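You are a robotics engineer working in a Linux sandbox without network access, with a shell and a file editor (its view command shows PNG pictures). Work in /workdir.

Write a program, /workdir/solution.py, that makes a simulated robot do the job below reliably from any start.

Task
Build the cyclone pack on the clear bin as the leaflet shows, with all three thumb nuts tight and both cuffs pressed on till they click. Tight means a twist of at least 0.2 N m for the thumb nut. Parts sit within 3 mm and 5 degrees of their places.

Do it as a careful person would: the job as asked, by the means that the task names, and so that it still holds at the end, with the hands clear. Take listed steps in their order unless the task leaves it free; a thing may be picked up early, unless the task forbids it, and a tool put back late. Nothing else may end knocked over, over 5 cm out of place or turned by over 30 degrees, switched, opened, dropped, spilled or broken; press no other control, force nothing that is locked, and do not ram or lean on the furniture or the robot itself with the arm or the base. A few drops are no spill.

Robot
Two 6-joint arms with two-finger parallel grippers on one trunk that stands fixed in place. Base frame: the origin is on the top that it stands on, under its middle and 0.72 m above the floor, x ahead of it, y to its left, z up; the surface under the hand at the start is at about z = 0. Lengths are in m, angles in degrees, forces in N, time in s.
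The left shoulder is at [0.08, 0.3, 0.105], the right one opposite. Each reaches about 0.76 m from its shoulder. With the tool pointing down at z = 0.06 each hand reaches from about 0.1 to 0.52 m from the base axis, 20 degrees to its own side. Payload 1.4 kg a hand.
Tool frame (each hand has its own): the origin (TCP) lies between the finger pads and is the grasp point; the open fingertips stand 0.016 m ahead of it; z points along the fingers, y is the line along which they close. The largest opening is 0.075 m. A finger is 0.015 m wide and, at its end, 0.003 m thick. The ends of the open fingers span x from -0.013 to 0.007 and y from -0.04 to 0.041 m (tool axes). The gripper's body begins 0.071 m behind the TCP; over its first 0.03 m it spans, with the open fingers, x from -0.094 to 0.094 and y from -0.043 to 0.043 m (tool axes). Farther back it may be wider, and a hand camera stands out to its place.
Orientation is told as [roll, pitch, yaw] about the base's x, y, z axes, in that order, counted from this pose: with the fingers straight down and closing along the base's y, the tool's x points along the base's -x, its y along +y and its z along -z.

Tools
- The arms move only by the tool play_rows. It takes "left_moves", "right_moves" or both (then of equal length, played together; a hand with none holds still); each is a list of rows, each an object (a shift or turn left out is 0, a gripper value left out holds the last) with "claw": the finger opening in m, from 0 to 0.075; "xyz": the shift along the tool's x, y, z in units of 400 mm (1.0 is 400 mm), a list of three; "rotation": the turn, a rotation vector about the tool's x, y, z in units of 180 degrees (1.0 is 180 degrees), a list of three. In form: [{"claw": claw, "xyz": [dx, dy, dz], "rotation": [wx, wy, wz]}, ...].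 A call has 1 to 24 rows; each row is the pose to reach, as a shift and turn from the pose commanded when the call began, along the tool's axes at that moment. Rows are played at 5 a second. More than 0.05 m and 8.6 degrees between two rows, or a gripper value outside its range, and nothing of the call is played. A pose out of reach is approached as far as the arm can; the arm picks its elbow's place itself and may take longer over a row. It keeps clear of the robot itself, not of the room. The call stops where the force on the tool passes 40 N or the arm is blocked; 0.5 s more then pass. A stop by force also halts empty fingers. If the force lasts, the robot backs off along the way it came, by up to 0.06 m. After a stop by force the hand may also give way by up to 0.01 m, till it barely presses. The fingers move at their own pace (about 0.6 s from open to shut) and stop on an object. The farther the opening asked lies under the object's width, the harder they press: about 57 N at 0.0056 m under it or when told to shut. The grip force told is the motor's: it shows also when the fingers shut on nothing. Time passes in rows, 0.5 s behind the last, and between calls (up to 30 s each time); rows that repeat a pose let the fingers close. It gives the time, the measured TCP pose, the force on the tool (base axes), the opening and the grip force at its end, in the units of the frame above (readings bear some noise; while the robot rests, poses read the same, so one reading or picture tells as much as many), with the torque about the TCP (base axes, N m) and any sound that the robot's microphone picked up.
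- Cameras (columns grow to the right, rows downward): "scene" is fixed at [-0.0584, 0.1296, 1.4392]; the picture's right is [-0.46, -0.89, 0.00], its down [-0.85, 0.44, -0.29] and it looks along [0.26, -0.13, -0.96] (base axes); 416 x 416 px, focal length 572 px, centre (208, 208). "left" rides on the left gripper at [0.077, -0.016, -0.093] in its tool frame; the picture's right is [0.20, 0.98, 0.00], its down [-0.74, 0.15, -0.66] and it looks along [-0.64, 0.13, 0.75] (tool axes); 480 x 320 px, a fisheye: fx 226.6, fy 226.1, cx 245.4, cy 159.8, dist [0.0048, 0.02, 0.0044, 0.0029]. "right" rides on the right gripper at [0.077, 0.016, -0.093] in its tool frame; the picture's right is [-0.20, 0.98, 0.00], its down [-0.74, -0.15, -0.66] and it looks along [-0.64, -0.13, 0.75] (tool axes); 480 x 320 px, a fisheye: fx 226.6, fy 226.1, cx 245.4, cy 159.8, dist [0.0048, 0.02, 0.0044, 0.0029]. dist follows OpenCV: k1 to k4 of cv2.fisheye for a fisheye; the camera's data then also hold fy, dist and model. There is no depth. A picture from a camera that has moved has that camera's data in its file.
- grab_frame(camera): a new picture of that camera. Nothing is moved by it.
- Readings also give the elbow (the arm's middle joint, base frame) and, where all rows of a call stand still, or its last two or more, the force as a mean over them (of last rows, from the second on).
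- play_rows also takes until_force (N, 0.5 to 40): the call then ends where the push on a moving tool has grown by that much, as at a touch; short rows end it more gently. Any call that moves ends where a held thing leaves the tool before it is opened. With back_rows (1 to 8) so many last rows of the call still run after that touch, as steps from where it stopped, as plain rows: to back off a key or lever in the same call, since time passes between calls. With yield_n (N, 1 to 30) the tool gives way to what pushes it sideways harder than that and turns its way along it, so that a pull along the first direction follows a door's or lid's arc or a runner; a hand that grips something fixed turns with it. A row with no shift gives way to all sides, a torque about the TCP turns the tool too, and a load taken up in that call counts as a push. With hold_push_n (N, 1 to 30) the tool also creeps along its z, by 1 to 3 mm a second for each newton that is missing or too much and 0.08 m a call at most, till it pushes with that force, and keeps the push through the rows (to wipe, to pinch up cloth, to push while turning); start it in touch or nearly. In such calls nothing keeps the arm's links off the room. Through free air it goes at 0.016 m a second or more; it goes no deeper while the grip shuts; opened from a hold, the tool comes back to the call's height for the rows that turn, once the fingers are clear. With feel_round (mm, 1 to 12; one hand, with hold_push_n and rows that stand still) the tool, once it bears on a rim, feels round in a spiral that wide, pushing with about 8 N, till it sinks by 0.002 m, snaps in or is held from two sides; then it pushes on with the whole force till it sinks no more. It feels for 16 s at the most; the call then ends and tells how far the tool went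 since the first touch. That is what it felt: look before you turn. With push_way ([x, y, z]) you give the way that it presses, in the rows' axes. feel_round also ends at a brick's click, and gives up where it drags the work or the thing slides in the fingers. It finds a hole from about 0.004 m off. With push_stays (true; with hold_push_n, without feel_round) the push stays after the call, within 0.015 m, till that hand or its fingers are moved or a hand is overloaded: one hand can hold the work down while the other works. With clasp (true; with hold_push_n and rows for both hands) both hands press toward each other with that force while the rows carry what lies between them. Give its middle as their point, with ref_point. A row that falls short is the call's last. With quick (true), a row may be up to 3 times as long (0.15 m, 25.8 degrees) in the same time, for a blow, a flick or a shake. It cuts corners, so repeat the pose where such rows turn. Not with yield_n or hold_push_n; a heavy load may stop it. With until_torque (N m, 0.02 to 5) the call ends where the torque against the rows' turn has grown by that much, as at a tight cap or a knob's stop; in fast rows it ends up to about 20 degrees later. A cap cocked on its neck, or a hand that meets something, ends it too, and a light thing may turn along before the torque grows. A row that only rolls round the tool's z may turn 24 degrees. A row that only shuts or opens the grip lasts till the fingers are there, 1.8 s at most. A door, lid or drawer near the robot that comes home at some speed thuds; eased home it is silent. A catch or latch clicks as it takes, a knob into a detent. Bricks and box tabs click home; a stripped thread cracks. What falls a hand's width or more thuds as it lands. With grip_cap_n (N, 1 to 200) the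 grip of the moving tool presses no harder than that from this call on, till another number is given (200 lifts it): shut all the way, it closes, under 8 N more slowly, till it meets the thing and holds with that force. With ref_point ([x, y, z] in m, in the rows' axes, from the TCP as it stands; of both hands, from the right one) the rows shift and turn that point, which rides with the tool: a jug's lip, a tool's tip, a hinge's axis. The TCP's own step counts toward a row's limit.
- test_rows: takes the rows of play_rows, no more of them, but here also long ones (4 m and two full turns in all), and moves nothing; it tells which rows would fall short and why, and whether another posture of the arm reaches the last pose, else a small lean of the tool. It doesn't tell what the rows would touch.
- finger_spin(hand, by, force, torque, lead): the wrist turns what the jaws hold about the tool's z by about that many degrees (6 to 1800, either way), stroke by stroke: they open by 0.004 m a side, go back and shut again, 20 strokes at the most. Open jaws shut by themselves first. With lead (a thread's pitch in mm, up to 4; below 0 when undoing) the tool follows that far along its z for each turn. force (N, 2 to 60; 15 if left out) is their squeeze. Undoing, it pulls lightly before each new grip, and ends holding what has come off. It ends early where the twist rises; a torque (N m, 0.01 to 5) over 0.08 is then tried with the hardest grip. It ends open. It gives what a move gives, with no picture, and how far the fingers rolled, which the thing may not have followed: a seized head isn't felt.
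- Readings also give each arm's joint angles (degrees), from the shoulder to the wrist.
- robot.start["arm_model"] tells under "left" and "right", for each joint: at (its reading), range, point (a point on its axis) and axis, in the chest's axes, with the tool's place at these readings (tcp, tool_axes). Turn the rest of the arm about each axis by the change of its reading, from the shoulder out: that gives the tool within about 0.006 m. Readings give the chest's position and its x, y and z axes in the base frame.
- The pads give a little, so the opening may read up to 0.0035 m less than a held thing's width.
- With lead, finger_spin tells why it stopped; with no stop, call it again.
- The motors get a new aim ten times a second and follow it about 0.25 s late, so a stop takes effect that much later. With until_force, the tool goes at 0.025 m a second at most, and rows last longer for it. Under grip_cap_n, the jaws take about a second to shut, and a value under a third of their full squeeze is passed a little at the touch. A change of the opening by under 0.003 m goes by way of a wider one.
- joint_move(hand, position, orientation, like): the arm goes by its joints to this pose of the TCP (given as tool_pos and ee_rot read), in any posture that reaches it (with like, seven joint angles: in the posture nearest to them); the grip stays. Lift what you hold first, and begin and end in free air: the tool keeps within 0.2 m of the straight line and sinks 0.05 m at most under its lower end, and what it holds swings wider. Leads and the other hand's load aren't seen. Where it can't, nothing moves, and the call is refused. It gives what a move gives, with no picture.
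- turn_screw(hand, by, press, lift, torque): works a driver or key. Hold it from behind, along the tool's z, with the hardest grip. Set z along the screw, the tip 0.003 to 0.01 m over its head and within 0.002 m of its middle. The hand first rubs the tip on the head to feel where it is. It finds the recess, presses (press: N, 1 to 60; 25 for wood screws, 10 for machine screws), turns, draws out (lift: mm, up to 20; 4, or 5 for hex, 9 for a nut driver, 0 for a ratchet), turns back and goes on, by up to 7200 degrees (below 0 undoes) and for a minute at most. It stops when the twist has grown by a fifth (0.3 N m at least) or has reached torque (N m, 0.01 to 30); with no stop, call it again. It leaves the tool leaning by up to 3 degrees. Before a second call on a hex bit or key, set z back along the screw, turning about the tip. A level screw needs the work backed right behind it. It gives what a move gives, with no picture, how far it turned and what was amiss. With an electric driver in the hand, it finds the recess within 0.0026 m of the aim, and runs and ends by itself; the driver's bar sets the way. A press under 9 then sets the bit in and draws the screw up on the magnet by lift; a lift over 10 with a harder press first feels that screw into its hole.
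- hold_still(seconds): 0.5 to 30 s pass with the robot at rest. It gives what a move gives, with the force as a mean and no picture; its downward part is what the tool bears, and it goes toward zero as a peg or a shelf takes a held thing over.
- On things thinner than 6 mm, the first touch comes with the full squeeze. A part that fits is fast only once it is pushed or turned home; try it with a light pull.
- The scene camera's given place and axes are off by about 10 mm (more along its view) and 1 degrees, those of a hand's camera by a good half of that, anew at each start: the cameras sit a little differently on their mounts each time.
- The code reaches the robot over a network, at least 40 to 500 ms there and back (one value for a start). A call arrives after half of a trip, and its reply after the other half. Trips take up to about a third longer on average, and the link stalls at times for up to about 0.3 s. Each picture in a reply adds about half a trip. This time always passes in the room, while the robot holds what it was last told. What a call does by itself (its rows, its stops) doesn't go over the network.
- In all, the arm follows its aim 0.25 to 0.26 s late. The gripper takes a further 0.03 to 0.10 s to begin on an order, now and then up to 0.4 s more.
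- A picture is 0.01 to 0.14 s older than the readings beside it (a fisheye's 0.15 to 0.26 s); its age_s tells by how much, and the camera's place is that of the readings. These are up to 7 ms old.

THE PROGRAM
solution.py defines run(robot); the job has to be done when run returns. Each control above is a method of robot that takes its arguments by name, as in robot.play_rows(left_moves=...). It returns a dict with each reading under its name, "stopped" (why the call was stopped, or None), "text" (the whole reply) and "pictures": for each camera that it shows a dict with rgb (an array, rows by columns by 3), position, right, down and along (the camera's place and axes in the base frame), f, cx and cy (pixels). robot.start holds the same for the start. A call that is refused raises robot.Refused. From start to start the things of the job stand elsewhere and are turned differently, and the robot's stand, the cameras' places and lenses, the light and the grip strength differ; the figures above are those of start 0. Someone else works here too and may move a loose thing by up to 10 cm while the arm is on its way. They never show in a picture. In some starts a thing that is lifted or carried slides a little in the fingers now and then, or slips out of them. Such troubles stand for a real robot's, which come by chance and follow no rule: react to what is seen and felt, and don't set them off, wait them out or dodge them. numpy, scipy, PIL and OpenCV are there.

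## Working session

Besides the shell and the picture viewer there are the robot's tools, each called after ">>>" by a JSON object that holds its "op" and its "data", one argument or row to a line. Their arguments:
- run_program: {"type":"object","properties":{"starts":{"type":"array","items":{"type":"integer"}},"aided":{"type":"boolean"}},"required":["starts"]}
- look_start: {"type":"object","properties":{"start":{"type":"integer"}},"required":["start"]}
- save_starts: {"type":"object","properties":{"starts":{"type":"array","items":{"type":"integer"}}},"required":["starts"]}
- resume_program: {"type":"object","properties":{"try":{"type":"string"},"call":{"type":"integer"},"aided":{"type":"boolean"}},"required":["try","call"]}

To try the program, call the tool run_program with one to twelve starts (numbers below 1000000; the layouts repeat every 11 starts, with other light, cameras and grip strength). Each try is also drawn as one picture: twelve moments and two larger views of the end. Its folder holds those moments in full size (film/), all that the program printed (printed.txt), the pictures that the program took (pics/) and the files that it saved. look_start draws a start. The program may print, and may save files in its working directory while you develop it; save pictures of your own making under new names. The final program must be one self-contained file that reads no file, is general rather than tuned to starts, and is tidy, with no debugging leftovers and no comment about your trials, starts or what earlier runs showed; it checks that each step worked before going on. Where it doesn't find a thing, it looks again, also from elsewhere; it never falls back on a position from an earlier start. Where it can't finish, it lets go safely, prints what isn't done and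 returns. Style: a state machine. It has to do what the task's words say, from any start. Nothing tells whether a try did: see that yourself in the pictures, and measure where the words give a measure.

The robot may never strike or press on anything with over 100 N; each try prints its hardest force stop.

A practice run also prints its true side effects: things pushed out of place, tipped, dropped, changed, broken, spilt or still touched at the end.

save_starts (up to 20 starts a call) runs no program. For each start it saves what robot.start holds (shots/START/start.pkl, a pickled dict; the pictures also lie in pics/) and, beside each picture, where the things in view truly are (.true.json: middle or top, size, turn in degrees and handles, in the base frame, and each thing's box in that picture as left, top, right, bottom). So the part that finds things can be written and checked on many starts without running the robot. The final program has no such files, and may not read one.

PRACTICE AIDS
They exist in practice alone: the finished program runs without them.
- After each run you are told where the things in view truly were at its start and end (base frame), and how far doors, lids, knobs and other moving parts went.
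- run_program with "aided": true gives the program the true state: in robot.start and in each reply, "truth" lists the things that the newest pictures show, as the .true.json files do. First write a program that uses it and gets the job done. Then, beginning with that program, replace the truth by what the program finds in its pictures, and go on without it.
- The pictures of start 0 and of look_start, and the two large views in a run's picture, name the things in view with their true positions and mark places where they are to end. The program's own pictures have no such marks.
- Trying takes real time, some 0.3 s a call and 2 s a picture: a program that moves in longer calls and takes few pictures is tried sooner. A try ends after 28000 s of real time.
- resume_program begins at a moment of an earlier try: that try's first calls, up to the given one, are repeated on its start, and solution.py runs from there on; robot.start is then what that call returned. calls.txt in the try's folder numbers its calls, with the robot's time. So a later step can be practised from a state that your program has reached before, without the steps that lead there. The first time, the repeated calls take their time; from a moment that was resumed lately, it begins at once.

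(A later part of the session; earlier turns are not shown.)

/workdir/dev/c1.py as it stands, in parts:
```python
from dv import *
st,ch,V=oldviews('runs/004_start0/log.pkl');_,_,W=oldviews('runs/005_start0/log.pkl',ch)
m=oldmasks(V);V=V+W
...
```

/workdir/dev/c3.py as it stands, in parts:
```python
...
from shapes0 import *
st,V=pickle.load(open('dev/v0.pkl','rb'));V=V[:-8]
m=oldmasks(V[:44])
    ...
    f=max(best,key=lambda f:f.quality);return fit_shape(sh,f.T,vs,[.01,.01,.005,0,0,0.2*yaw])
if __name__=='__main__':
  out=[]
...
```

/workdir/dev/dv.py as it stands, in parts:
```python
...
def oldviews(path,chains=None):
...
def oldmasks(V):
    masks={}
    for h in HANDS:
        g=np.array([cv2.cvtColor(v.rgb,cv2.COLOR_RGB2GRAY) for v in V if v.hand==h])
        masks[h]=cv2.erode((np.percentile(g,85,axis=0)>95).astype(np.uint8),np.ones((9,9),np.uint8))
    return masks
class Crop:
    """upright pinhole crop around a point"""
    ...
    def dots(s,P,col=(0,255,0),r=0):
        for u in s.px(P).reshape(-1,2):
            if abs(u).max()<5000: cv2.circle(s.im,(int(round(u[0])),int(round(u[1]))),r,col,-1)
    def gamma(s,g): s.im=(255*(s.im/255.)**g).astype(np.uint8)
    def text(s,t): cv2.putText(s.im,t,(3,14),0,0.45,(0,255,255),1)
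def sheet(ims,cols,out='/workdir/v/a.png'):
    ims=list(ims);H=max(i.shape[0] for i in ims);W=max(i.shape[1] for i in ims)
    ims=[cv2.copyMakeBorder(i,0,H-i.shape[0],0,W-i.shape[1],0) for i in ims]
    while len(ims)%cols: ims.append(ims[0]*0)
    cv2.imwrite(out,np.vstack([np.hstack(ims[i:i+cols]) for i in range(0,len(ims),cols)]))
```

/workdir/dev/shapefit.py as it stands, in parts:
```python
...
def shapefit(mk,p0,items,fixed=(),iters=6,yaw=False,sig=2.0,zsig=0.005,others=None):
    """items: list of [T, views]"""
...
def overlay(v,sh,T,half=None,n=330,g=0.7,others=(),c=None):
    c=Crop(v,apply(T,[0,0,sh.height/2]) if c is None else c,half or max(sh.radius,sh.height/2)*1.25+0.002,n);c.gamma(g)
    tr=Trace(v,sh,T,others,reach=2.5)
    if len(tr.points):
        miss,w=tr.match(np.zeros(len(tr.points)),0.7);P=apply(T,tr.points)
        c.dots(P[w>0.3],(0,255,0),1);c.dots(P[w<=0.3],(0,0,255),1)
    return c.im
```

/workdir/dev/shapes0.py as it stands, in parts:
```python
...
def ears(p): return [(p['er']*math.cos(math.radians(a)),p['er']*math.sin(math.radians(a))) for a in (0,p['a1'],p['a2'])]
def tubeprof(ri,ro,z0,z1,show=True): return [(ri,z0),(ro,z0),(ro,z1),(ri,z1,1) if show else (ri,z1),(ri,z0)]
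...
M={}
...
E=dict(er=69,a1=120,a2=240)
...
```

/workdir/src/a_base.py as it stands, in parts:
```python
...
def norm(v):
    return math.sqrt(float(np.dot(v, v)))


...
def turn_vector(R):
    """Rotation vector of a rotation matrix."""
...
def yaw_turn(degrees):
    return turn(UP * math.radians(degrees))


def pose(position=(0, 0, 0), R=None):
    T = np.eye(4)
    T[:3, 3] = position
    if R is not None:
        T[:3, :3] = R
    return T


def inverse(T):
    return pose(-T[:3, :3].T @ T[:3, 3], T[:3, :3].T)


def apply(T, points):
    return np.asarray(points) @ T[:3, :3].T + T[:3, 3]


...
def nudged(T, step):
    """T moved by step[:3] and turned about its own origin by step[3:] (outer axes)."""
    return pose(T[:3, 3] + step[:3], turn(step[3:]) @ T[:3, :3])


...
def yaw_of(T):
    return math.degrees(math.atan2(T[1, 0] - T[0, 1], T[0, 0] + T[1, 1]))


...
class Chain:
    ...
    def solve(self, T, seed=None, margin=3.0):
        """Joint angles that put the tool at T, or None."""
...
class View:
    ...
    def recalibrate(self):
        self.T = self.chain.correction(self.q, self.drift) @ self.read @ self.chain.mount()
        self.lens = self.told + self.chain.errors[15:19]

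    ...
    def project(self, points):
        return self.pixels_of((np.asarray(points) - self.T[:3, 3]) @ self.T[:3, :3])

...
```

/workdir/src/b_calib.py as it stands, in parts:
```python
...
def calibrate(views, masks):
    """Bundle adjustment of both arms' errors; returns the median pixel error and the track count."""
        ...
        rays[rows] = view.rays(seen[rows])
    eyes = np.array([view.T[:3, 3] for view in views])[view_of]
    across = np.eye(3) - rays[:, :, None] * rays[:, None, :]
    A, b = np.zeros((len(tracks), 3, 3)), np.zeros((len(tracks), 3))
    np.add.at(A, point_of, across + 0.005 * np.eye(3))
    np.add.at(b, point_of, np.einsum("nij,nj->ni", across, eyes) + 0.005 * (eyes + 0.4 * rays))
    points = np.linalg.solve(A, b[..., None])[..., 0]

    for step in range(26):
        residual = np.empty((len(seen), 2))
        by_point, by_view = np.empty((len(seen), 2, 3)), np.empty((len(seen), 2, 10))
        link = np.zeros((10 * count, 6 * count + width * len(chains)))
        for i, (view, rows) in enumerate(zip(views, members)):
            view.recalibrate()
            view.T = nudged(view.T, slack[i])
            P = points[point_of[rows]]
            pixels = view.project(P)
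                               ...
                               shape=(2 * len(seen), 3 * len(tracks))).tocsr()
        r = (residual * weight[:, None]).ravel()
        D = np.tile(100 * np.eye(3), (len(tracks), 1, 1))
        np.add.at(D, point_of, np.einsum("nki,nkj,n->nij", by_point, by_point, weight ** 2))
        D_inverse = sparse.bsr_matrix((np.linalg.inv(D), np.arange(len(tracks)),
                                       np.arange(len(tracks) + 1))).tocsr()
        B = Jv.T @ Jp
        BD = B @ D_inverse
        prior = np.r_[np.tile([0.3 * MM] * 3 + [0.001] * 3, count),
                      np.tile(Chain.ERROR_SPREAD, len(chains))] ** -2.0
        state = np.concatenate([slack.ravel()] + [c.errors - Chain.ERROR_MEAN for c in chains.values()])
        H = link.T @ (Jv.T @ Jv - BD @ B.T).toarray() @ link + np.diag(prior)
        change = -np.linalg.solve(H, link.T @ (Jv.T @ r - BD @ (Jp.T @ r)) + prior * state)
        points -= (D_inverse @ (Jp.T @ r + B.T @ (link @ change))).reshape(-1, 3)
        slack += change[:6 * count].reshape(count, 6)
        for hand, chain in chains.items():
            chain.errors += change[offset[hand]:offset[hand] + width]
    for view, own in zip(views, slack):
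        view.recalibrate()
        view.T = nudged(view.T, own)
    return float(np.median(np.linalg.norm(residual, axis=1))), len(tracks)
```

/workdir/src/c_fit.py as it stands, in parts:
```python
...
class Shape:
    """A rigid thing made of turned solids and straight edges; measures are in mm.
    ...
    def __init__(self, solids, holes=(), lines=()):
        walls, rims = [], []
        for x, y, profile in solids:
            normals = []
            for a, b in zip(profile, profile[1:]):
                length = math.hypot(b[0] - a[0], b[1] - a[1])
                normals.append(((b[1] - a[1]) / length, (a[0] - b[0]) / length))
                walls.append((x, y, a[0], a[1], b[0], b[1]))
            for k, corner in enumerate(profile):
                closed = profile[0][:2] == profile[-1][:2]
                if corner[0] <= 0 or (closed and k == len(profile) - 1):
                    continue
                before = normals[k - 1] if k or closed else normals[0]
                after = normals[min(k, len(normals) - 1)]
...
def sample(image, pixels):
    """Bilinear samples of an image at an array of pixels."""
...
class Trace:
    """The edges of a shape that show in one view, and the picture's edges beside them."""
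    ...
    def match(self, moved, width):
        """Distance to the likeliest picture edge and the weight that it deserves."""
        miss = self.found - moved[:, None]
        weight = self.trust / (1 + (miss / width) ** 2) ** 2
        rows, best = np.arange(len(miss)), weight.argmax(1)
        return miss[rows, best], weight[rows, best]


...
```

View /workdir/v/a.png

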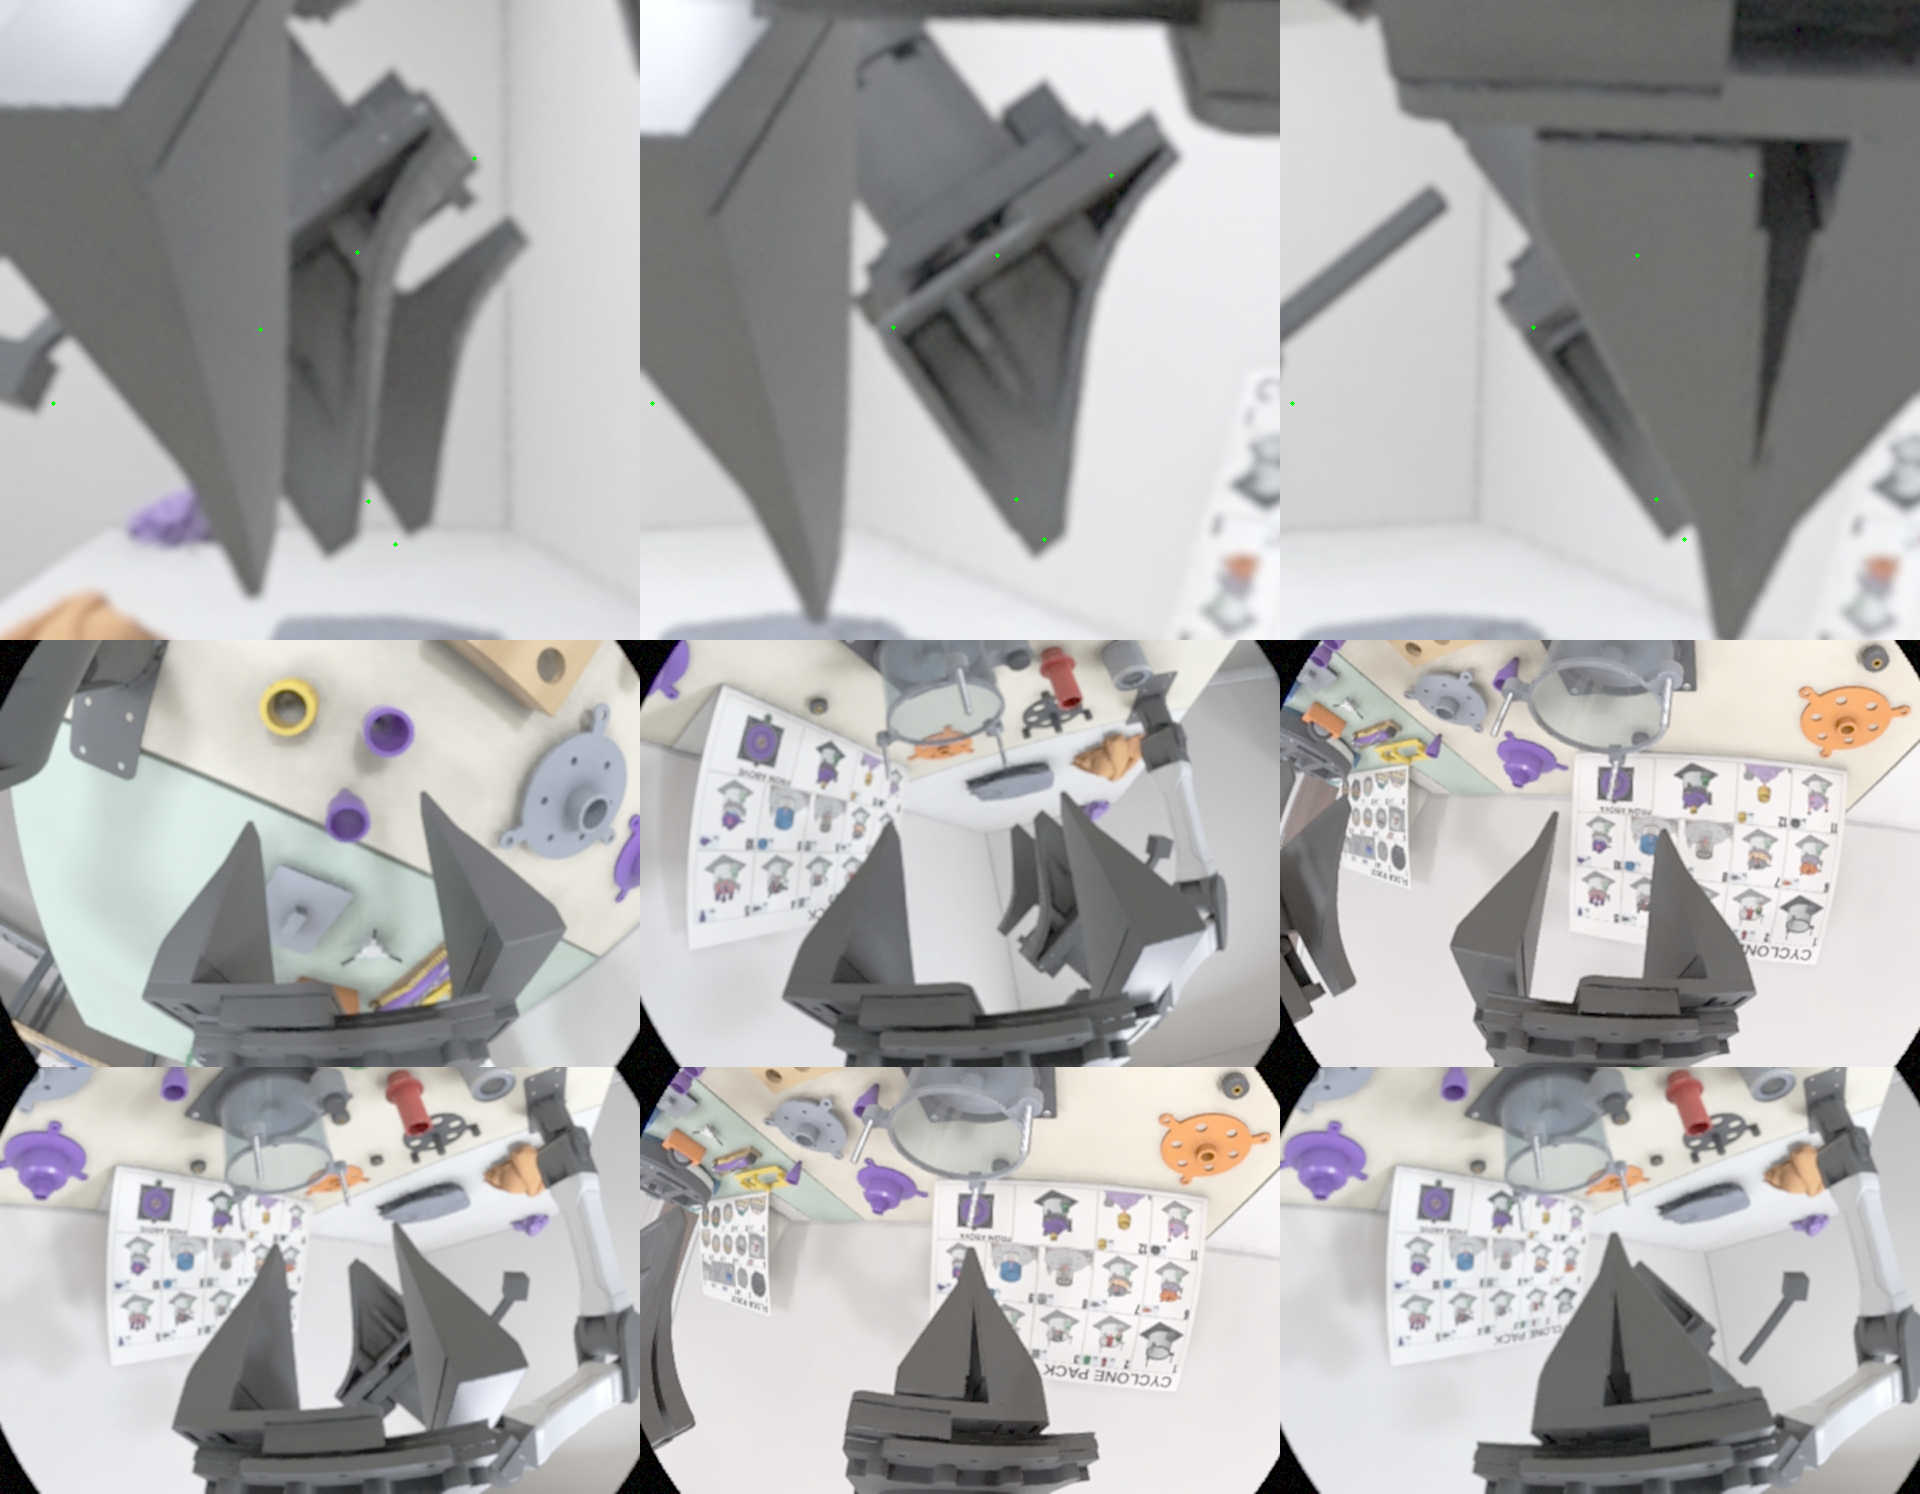

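```bash
cd /workdir; cat > dev/c5.py <<'EOF'
from dv import *
import dv
src=open('src/b_calib.py').read().replace('[0.3 * MM] * 3 + [0.001] * 3','[3 * MM] * 3 + [0.01] * 3').replace('range(26)','range(36)').replace('    return float(np.median','    print(np.bincount(view_of,minlength=count)); return float(np.median')
exec(src,dv.__dict__)
st,ch,V=oldviews('runs/004_start0/log.pkl');_,_,W=oldviews('runs/005_start0/log.pkl',ch)
m=oldmasks(V);V=V+W[:-8]
print(dv.calibrate(V,m))
for h in HANDS:
    e=ch[h].errors;print(np.degrees(e[:6]).round(2),(e[6:9]*1e3).round(1),np.degrees(e[9:15]).round(2),e[15:].round(2))
for i,v in enumerate(V):
    T=v.T;v.recalibrate()
    if i>40 or i%4==0: print(i,v.hand[0],np.degrees(v.q).round(),(gap(v.T,T)*[1e3,1e3,1e3,57,57,57]).round(1))
    v.T=T
pickle.dump((st,V+W[-8:]),open('dev/v0.pkl','wb'))
EOF
python3 dev/c5.py
```

```text
[193 252 244 237  19 115 242 189 243 196 242 227 191 253 146 148 248 230 261 198 181 170 268 126 172 246 165 274 177 169 175 109 167 209 163 220 191 144 236 171 126 196 177 182  71  40  34 110 100
  71 126 142  51  67  91  25  61  77  54 126  11  59  91 141  50 243  49  49  19 115   6  42  36   0  15  29   0   0   0 141 130]
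(0.24243017316847884, 1656)
[ 1.33 -0.32 -0.88 -0.53  0.05  6.13] [ -1.3  -0.3 -12.3] [-0.53  0.3   0.15  0.06  0.09  0.21] [ 0.76  0.29 -0.1   0.49]
[-2.39 -0.52 -0.35  2.73 -2.18  0.76] [-4.2  3.5  0.7] [ 0.07 -0.02  0.06  0.05  0.08  0.19] [ 0.66  0.46 -0.37  0.27]
0 l [ 40.  23.  59.  84.  81. -34.] [ 0.1  0.2 -1.2  0.1 -0.2  0. ]
4 l [  65.   22.   68.   84.  119. -100.] [-1.6 -0.3 -0.8 -0.2 -0.2 -0.1]
8 l [48. 29. 52. 78. 89. -3.] [-0.7  0.9 -1.1  0.1 -0.2 -0.1]
12 l [53.  4. 87. 64. 99. 18.] [ 0.2  0.2 -0.4  0.1 -0.   0. ]
16 l [46.  9. 87. 53. 89. -2.] [ 0.2  0.8 -0.4  0.1 -0.1 -0. ]
20 l [ 47.  22.  56.  81. 102.  29.] [-0.3 -0.2 -0.5  0.   0.  -0.1]
24 r [49.  7. 84. 66. 97. 16.] [-0.2 -0.1 -0.8  0.1 -0.  -0. ]
28 r [46. 23. 57. 84. 92.  7.] [ 0.2 -0.1 -1.6  0.1 -0.1  0.1]
32 r [ 32.   5.  79.  79.  73. -46.] [ 0.7  0.3  0.3 -0.  -0.   0. ]
36 r [56. 14. 77. 79. 99. 40.] [ 0.8 -0.9 -0.6  0.1  0.1  0.1]
40 r [ 38.  14.  79.  62.  69. -38.] [-0.5 -0.7 -0.5  0.1 -0.  -0.1]
41 r [47. 19. 70. 70. 93.  8.] [-0.3 -0.7 -1.1  0.1 -0.1  0. ]
42 r [ 32.   5.  79.  74.  71. -40.] [ 0.4  0.4 -0.2 -0.1 -0.   0. ]
43 r [50. 13. 70. 74. 93.  7.] [-0.2 -1.  -0.9  0.1 -0.1  0.1]
44 l [ 15.  -4. 119.  72.  35. -99.] [-2.3 -3.1  0.9 -0.3  0.4  0.6]
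45 l [ 45.   1. 118.  54.  57. -76.] [ 0.3  1.1 -0.2 -0.3  0.5  0.2]
46 l [ 24. -11. 123.  65.  82. 105.] [ 1.8  0.9  0.7  0.1 -0.1 -0. ]
47 l [102. -34. 142.  58. 142.  74.] [ 0.8  1.6  1.4 -0.  -0.1 -0.2]
48 l [ 76. -29. 134.  53. 113.  44.] [-0.1  0.4  0.8  0.  -0.1  0.1]
49 l [ 58. -13. 120.  65. 102.  58.] [-0.2  0.6 -1.2  0.1 -0.2 -0.3]
50 l [ 57. -27. 137.  68. 138.  86.] [ 0.9 -1.2  1.  -0.1 -0.  -0. ]
51 l [ 36. -21. 133.  61. 127.  78.] [ 1.  -0.8  1.6 -0.3  0.1 -0.2]
52 l [ 21.  -6. 118.  59.  88. -10.] [ 1.4  0.4 -0.2 -0.2 -0.1 -0.1]
53 l [ -5.   8. 121.   9.  54. -33.] [-0.9  0.5  1.9 -0.2  0.1 -0.1]
54 l [  6.   9. 114.  16.  88.  -2.] [-1.3 -0.2  1.1 -0.3  0.1 -0.3]
55 l [ 11.  36.  71.  68.  78. -69.] [-0.1 -1.1  0.5 -0.   0.1 -0.4]
56 l [ 58. -21. 137.  39.  58. -49.] [-2.3 -3.8  0.5 -0.3  0.6  0.7]
57 l [ 60. -13. 125.  48.  58. -56.] [ 0.6 -0.6  0.8 -0.1  0.3  0.4]
58 l [ 62.   2. 114.  62.  85. 102.] [ 0.9 -1.  -0.6  0.1 -0.3  0.2]
59 l [ 25.   4. 102.  64.  64. -70.] [-0.3  0.1  1.9  0.2  0.1  0.2]
60 l [ 14.   3. 122.  49.  73. 109.] [ 1.  -1.6  3.7 -0.  -0.1 -0.2]
61 l [ 51.  13.  95.  68.  62. -80.] [ 1.9  3.7 -1.3 -0.1  0.1 -0. ]
62 l [ 73.   3. 113.  40. 138.  60.] [-2.   2.5  0.1 -0.2  0.  -0.4]
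63 l [ 64.  -0. 108.  45. 116.  41.] [-1.5  1.4  0.6 -0.   0.  -0.3]
64 l [  71.   10.   99.   67.  108. -104.] [-1.7  2.2 -0.1  0.1 -0.4 -0.1]
65 l [44. 27. 60. 71. 90.  1.] [-0.8  0.8 -0.2 -0.   0.  -0.1]
66 r [ 11.  16. 100.  64.  40. -91.] [-0.7 -0.1  1.1 -0.2  0.1  0.2]
67 r [ 21.   2. 112.  43.  64. -46.] [-0.7  0.2  0.7  0.  -0.  -0.1]
68 r [17. 18. 94. 68. 89. 93.] [ 2.6  0.9  2.1 -0.2  0.4 -1.2]
69 r [  7. -11. 135.   8.  86.  -4.] [-0.4 -0.4  2.4 -0.2 -0.2  0.1]
70 r [ 16.   4. 114.  35. 119.  44.] [ 0.2  1.5  0.8 -0.3  0.5  0. ]
71 r [ 11.  32.  75.  67.  89. -10.] [-0.1  1.3 -0.9 -0.2 -0.1  0. ]
72 r [ 99. -38. 148.  40. 133.  49.] [-0.   0.8  0.4  0.2  0.   0.2]
73 r [ 55. -15. 133.  46.  53. -65.] [0. 0. 0. 0. 0. 0.]
74 r [ 57.  -7. 124.  64. 102.  94.] [ 1.7 -1.2 -0.2 -0.1 -0.1 -0. ]
75 r [  3.  23.  94.  17.  66. -21.] [-1.   0.9  0.6 -0.2 -0.   0.3]
76 r [ 15.  32.  74.  40. 114.  31.] [0. 0. 0. 0. 0. 0.]
77 r [  20.   48.   45.   83.  102. -108.] [0. 0. 0. 0. 0. 0.]
78 r [-20. -11. 124.  70.  88.  30.] [0. 0. 0. 0. 0. 0.]
79 r [ 20.  -4.  88.  69.  53. -50.] [ 0.4 -0.9  0.4 -0.2  0.1 -0.1]
80 r [ 40. -24. 105.  56.  76. -14.] [ 0.5 -1.   0.9  0.1  0.  -0.1]
```

```bash
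cd /workdir; sed -i 's/length = math.hypot(b\[0\] - a\[0\], b\[1\] - a\[1\])/length = math.hypot(b[0] - a[0], b[1] - a[1]) + 1e-9/' src/c_fit.py; python3 dev/c3.py > /tmp/c3.txt; cat > dev/c6.py <<'EOF'
from c3 import *
from shapefit import *
O=pickle.load(open('dev/o0.pkl','rb'))
A=np.array([T[:3,3] for (n,T),t in zip(O,st['truth']) if max(t['size'])<0.1]);B=np.array([t['centre'][:2]+[0] for t in st['truth'] if max(t['size'])<0.1])
R=Rotation.align_vectors(B-B.mean(0),A-A.mean(0))[0].as_matrix();s=np.linalg.norm(B-B.mean(0))/np.linalg.norm(A-A.mean(0))
f=lambda P:(P-A.mean(0))@R.T*s+B.mean(0)
print(s,np.degrees(turn_vector(R)),f(np.zeros(3)));print(((f(A)-B)*1e3).round(1).T)
for v in V: v.T=pose(f(v.T[:3,3]),R@v.T[:3,:3])
O=[(n,pose(f(T[:3,3])*[1,1,0],yaw_turn(yaw_of(T)+np.degrees(turn_vector(R)[2])))) for n,T in O]
for v in V: v.gradient=None
pickle.dump((st,V,O),open('dev/v1.pkl','wb'))
ims=[]
for i in (3,4,5,8,14,61+1):
    c=Crop(V[i],[0.375,0,0.06],0.1,640);c.gamma(0.7);c.text(str(i));
    c.dots([[0.38,0,z] for z in np.arange(0,0.141,0.01)],r=1);ims.append(c.im)
sheet(ims,3)
EOF
python3 dev/c6.py
```

```text
1.0119681155310924 [ 0.18923263 -0.58081923  1.54977575] [-0.00103748 -0.00029615 -0.00489727]
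[[-0.2  1.   0.4 -0.   0.3 -0.  -0.9  1.2  1.  -1.2 -0.7 -0.8]
 [ 0.2  0.2  1.   1.7 -1.6  1.   2.1 -1.4 -2.5 -0.1 -0.3 -0.3]
 [ 0.6 -2.7  0.8  1.5 -1.4  2.   1.9 -2.1 -3.3  0.9  1.5  0.3]]
```

View /workdir/v/a.png

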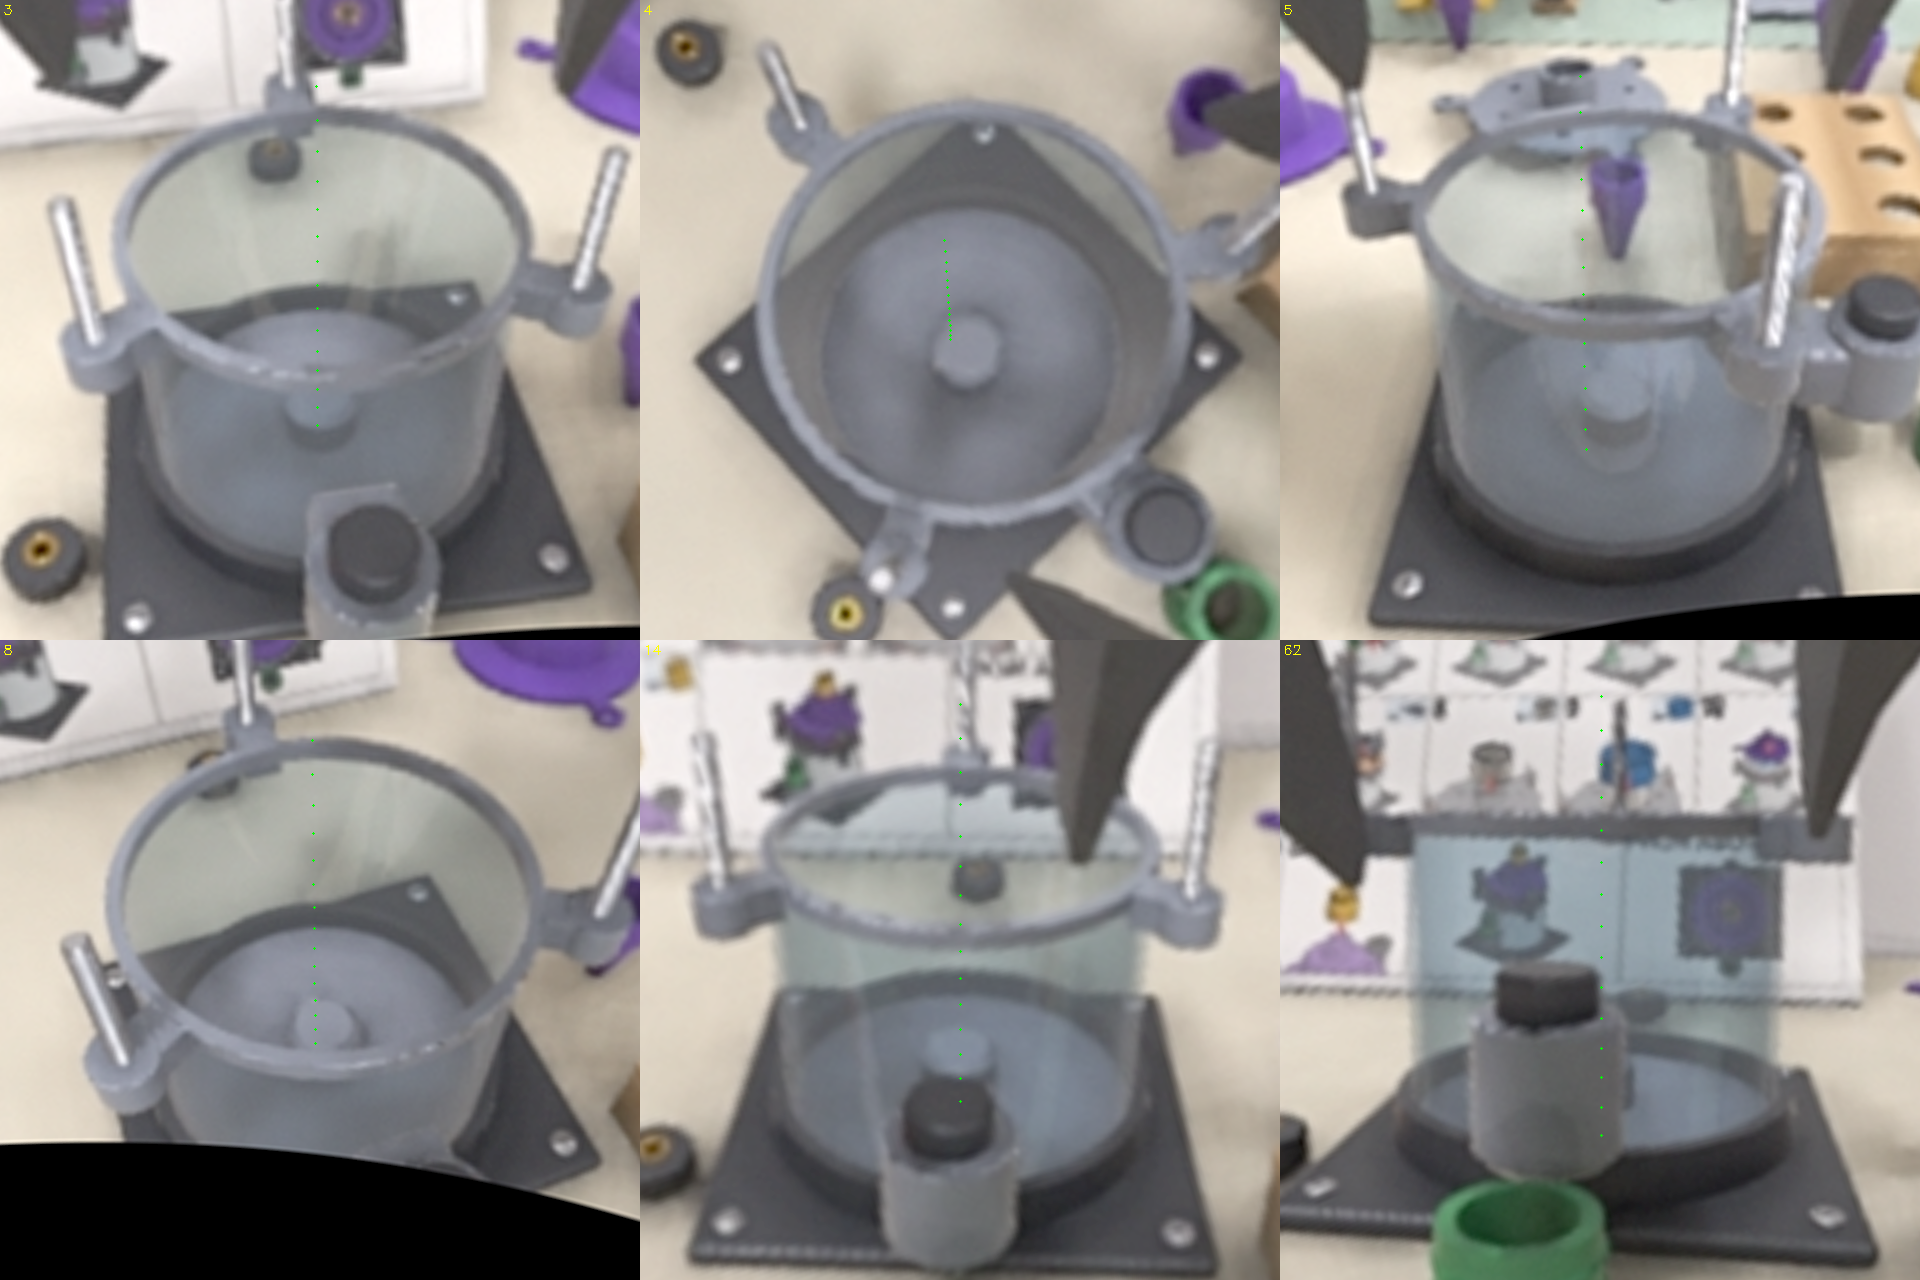

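```bash
cd /workdir; cat > dev/c7.py <<'EOF'
from dv import *
st,V,O=pickle.load(open('dev/v1.pkl','rb'))
C={i:Crop(V[i],[0.375,0,0.06],0.1,640) for i in (3,4,5,8,14,62)}
def tri(d):
    A=np.zeros((3,3));b=np.zeros(3)
    for i,u in d.items():
        c=C[i];r=c.R@np.r_[(np.array(u)-319.5)/c.k,c.D];r/=norm(r);M=np.eye(3)-np.outer(r,r);A+=M;b+=M@c.v.T[:3,3]
    return (np.linalg.solve(A,b)*1e3).round(1)
for n,d in dict(ls={3:(60,203),4:(242,578),5:(513,178),8:(76,302),14:(63,98)},rs={3:(618,153),14:(568,102)},fs={4:(130,48),62:(340,63)},lb={3:(92,343),5:(497,345),8:(122,423),14:(78,250)},inl={3:(374,540),4:(525,527),5:(603,296),14:(308,462),62:(268,330)},peg={3:(320,408),4:(327,352),8:(323,383),14:(316,412)},s1={3:(137,620),4:(314,608),14:(88,581),62:(38,546)},s2={3:(553,557),4:(567,356),8:(565,502),14:(538,592),62:(547,577)},co={3:(592,582),4:(602,355),8:(600,520)}).items(): print(n,tri(d))
EOF
python3 dev/c7.py
```

```text
ls [334.7  60.5 145.9]
rs [332.6 -59.9 146.4]
fs [440.3  -0.7 144.7]
lb [332.7  61.5 105. ]
inl [289.2   0.4  72.6]
peg [369.2   1.   27.5]
s1 [309.1  64.6  11.3]
s2 [309.8 -63.1  10.3]
co [301.  -72.6   7.9]
```

```bash
cd /workdir; cat >> dev/shapes0.py <<'EOF'
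E['er']=70
for n in ('carrier','gasket','plate','lid'): M[n][0]['er']=70
M['cone'][0].update(rt=3.4,r=11.8,ri=9.2)
def binshape(p):
    a=p['a'];sq=[(a,a),(-a,a),(-a,-a),(a,-a)]
    S=[(0,0,tubeprof(p['ri'],p['ro'],p['zr0'],p['zr1'],False)),(0,0,[(0,p['zf']),(p['rp'],p['zf']),(p['rp'],p['zp'],1),(0,p['zp'])]),
       (0,0,[(p['rg'],p['zb']),(p['rg'],p['zg'],1),(p['rf'],p['zg']),(p['rf'],p['zf'],1),(0,p['zf'])]),
       (-p['xi'],0,[(0,p['zi0']),(p['rb'],p['zi0']),(p['rb'],p['zi1']),(p['rs'],p['zi1'],1),(p['rs'],p['zs']),(0,p['zs'])])]
    S+=[(x,y,[(0,p['zl']),(p['rl'],p['zl']),(p['rl'],p['zr1']),(p['rt'],p['zr1']),(p['rt'],p['zt']),(0,p['zt'])]) for x,y in ears(p)]
    L=[((*u,p['zb']),(*v,p['zb'])) for u,v in zip(sq,sq[1:]+sq[:1])]
    return dict(solids=S,lines=L)
M['bin']=(dict(E,a=71,zb=8,ri=50,ro=54,zr0=100,zr1=104,zf=16,rp=9.5,zp=27.5,rg=57,zg=18,rf=51,xi=81,zi0=35,rb=15,zi1=63,rs=10,zs=73,zl=94,rl=8,rt=2.5,zt=146),binshape)
EOF
cat > dev/gba.py <<'EOF'
from shapefit import *
from shapes0 import *
def viewfit(v,bodies,spread,reach,T0):
    for span,widths in ((reach,(0.6*reach,0.4*reach,1.2)),(2.5,(1.2,0.9,0.7))):
        trs=[]
        for k,(sh,T) in enumerate(bodies):
            d=apply(inverse(v.T),T[:3,3])
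            if d[2]<0.02 or norm(d)>0.55: continue
            tr=Trace(v,sh,T,bodies[:k]+bodies[k+1:],span)
            if len(tr.points)>5: trs.append((tr,apply(T,tr.points)))
        Tv=v.T;J=[]
        for a in range(6):
            v.T=nudged(Tv,np.eye(6)[a]*1e-5);J.append(np.concatenate([((v.project(P)-t.pixels)*t.normals).sum(1) for t,P in trs])*1e5)
        J=np.array(J).T;x=np.zeros(6);b=np.cumsum([len(P) for _,P in trs])[:-1];x0=gap(T0,Tv)
        for w_ in np.repeat(widths,2):
            miss,w=map(np.concatenate,zip(*[t.match(m,w_) for (t,_),m in zip(trs,np.split(J@x,b))]))
            x+=np.linalg.solve(J.T@(J*w[:,None])*0.3+np.diag(spread**-2),J.T@(w*miss)*0.3-(x+x0)/spread**2)
        v.T=nudged(Tv,x)
    return w.mean(),len(w)
if __name__=='__main__':
    st,V,O=pickle.load(open('dev/v1.pkl','rb'));O=[[n,T] for n,T in O]+[['bin',pose([0.37,0,0])]]
    P={n:dict(M[n][0]) for n in M};T0=[v.T for v in V]
    for o,t in zip(O,st['truth']):
        if max(t['size'])<0.1: o[1]=pose(t['centre'][:2]+[0])
    def good(c,rad,n):
        out=[(norm(v.T[:3,3]-c),v) for v in V if (sample(v.clear,v.project(c+np.array([[0,0,0],[rad,0,0],[-rad,0,0],[0,rad,0],[0,-rad,0]])*0.7))>200).sum()>=4]
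        return [v for _,v in sorted(out,key=lambda x:x[0])[:n]]
    for it in range(4):
        for n in M:
            sh=Shape(**M[n][1](P[n]));os_=[o for o in O if o[0]==n];items=[[o[1],good(apply(o[1],[0,0,sh.height/2]),sh.radius,24 if n=='bin' else 12)] for o in os_]
            fixed=['a1','a2']+(['h'] if n in ('tube','shroud','cone','carrier','lid','plate') else [])+(['h','hb'] if n=='nut' and it<2 else [])
            if it==0 and sh.radius<0.05: continue
            P[n],q=shapefit(M[n][1],P[n],items,yaw=sh.radius>0.05,iters=5,fixed=fixed,zsig=1e-5)
            for o,i in zip(os_,items):
                if it>1 or sh.radius>0.05 or n in('green','yellow'): o[1]=i[0]
            if it==3: print(n,round(q,2),P[n],[(T[:3,3]*1e3).round(1) for T,_ in items],round(yaw_of(items[0][0]),1),flush=True)
        SH={n:Shape(**M[n][1](P[n])) for n in M};bodies=[(SH[n],T) for n,T in O]
        Q=[viewfit(v,bodies,np.array([0.004]*3+[0.015]*3),6 if it<2 else 3,T) for v,T in zip(V,T0)];print(it,np.round([q for q,_ in Q],2),flush=True)
    ims=[]
    for n in M:
        T=[T for k,T in O if k==n][0];vs=good(apply(T,[0,0,SH[n].height/2]),SH[n].radius,3);ims+=[overlay(v,SH[n],T,n=480) for v in (vs[:2] if n in('plate','bin','lid') else vs[:1])]
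    sheet(ims,4)
    for v in V: v.gradient=None
    pickle.dump((st,V,O,P),open('dev/v2.pkl','wb'))
EOF
time python3 dev/gba.py
```

```text
0 [0.43 0.41 0.44 0.44 0.39 0.41 0.46 0.41 0.46 0.44 0.42 0.44 0.44 0.44 0.37 0.43 0.45 0.43 0.43 0.42 0.46 0.41 0.42 0.38 0.39 0.39 0.35 0.41 0.39 0.36 0.35 0.34 0.36 0.36 0.37 0.4  0.38 0.38 0.42
 0.37 0.32 0.37 0.33 0.38 0.24 0.34 0.41 0.37 0.37 0.4  0.37 0.36 0.32 0.34 0.35 0.34 0.23 0.37 0.37 0.34 0.43 0.34 0.4  0.41 0.38 0.44 0.32 0.34 0.4  0.4  0.52 0.4  0.34 0.36 0.37 0.35 0.47 0.3
 0.25 0.33 0.34]
1 [0.47 0.46 0.49 0.49 0.42 0.44 0.51 0.44 0.52 0.47 0.47 0.49 0.48 0.52 0.43 0.48 0.49 0.47 0.48 0.47 0.52 0.45 0.46 0.39 0.42 0.4  0.4  0.43 0.42 0.39 0.38 0.36 0.37 0.4  0.41 0.42 0.4  0.41 0.45
 0.4  0.35 0.4  0.36 0.41 0.3  0.38 0.49 0.39 0.39 0.43 0.44 0.42 0.36 0.33 0.39 0.35 0.25 0.44 0.43 0.39 0.47 0.41 0.4  0.43 0.44 0.49 0.32 0.35 0.5  0.4  0.54 0.44 0.32 0.39 0.39 0.45 0.55 0.34
 0.39 0.36 0.34]
2 [0.47 0.46 0.51 0.5  0.43 0.46 0.53 0.46 0.53 0.46 0.48 0.5  0.49 0.53 0.43 0.49 0.52 0.49 0.5  0.48 0.52 0.47 0.47 0.38 0.42 0.4  0.41 0.45 0.43 0.4  0.39 0.37 0.38 0.41 0.41 0.42 0.41 0.41 0.46
 0.4  0.35 0.41 0.36 0.42 0.35 0.4  0.51 0.4  0.41 0.45 0.44 0.44 0.37 0.32 0.4  0.38 0.26 0.46 0.43 0.41 0.5  0.43 0.43 0.44 0.48 0.52 0.31 0.35 0.51 0.41 0.54 0.44 0.34 0.38 0.38 0.49 0.54 0.34
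 0.42 0.35 0.36]
tube 0.46 {'rl': 15.13, 'zf0': 22.82, 'zf1': 25.98, 'rf': 23.7, 'ru': 15.61, 'ri': 12.75, 'h': 78} [array([242.7,  90.2,   0. ])] 0.0
shroud 0.42 {'r': 27.98, 'h': 52, 'ri': 16.21, 'zi': 49.71} [array([146.8, 116.3,  -0. ])] 0.0
cone 0.55 {'rt': 3.53, 'r1': 10.57, 'z1': 29.72, 'r': 11.75, 'h': 44, 'ri': 9.27} [array([ 373. , -117.7,    0. ]), array([ 136.9, -221.6,   -0. ]), array([ 243.4, -339.4,   -0. ]), array([ 189.2, -209.5,    0. ]), array([ 236.7, -285.1,    0. ]), array([ 486.8, -353.7,   -0. ])] 0.0
sleeve 0.56 {'r': 28.54, 'ri': 22.85, 'h': 31.27} [array([130.5,  12.9,   0. ])] 0.0
filter 0.49 {'r': 21.86, 'ri': 17.07, 'h': 31.68} [array([150.2, -78.3,   0. ])] 0.0
green 0.34 {'r': 15.97, 'rt': 15.22, 'ri': 12.9, 'h': 30.29} [array([248.8,  -1.8,  -0. ])] 1.5
yellow 0.61 {'r': 15.54, 'rt': 9.53, 'ri': 9.79, 'h': 28.28} [array([ 186.4, -299.6,   -0. ])] 1.5
nut 0.4 {'r': 11.92, 'h': 14.61, 'rb': 5.42, 'hb': 15.94} [array([334.2,  92.4,   0. ]), array([530. ,  -2.9,  -0. ])] 0.0
carrier 0.4 {'er': 70.35, 'a1': 120, 'a2': 240, 'R': 55.74, 't': 5.25, 'hr': 34.84, 'ha': 0.32, 'hh': 12.63, 'eo': 7.8, 'eh': 2.28, 'e1': 19.17, 'rp': 7.13, 'h': 43} [array([254.7, 254. ,   0. ])] 155.6
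gasket 0.55 {'er': 66.13, 'a1': 120, 'a2': 240, 'R': 55.88, 't': 4.41, 'hr': 38.12, 'ha': 0.99, 'hh': 6.62, 'eo': 5.39, 'eh': 6.43, 'rp': 12.46, 'ri': 11.07, 'h': 12.86} [array([465.7, 255.8,   0. ])] 28.8
plate 0.42 {'er': 69.51, 'a1': 120, 'a2': 240, 'R': 56.13, 'z0': 15.3, 'z1': 15.05, 'hr': 34.94, 'ha': -0.56, 'hh': 2.1, 'eo': 8.12, 'eh': 2.53, 'rp': 16.36, 'ri': 12.52, 'h': 36} [array([ 405., -245.,   -0.])] -24.0
lid 0.48 {'er': 69.63, 'a1': 120, 'a2': 240, 'R': 55.59, 't': 4.19, 'eo': 7.78, 'eh': 2.31, 'rd': 34.17, 'zd': 28.59, 'rd2': 29.85, 'zd2': 37.53, 'rn': 15.86, 'zn': 49.75, 'rp': 10.69, 'ri': 7.79, 'h': 60} [array([ 581.7, -216.3,    0. ])] 175.9
bin 0.4 {'er': 70.44, 'a1': 120, 'a2': 240, 'a': 74.82, 'zb': 5.61, 'ri': 52.89, 'ro': 53.38, 'zr0': 99.39, 'zr1': 104.73, 'zf': 12.61, 'rp': 11.56, 'zp': 26.64, 'rg': 56.31, 'zg': 22.41, 'rf': 56.14, 'xi': 81.01, 'zi0': 32.47, 'rb': 16.0, 'zi1': 62.76, 'rs': 11.17, 'zs': 70.93, 'zl': 92.97, 'rl': 8.1, 'rt': 1.31, 'zt': 146.29} [array([369.7,   0.3,   0. ])] -0.0
3 [0.47 0.47 0.51 0.51 0.43 0.46 0.53 0.46 0.53 0.47 0.48 0.5  0.5  0.53 0.43 0.49 0.52 0.49 0.5  0.49 0.53 0.47 0.47 0.39 0.43 0.41 0.42 0.45 0.43 0.4  0.39 0.38 0.38 0.41 0.41 0.43 0.42 0.41 0.46
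 0.4  0.35 0.41 0.37 0.42 0.36 0.42 0.52 0.4  0.42 0.45 0.45 0.46 0.37 0.33 0.44 0.41 0.26 0.45 0.44 0.42 0.51 0.44 0.44 0.45 0.48 0.52 0.31 0.35 0.51 0.41 0.53 0.46 0.34 0.38 0.38 0.5  0.55 0.35
 0.43 0.35 0.37]
real	1m41.658s
user	1m40.682s
sys	0m0.796s
```

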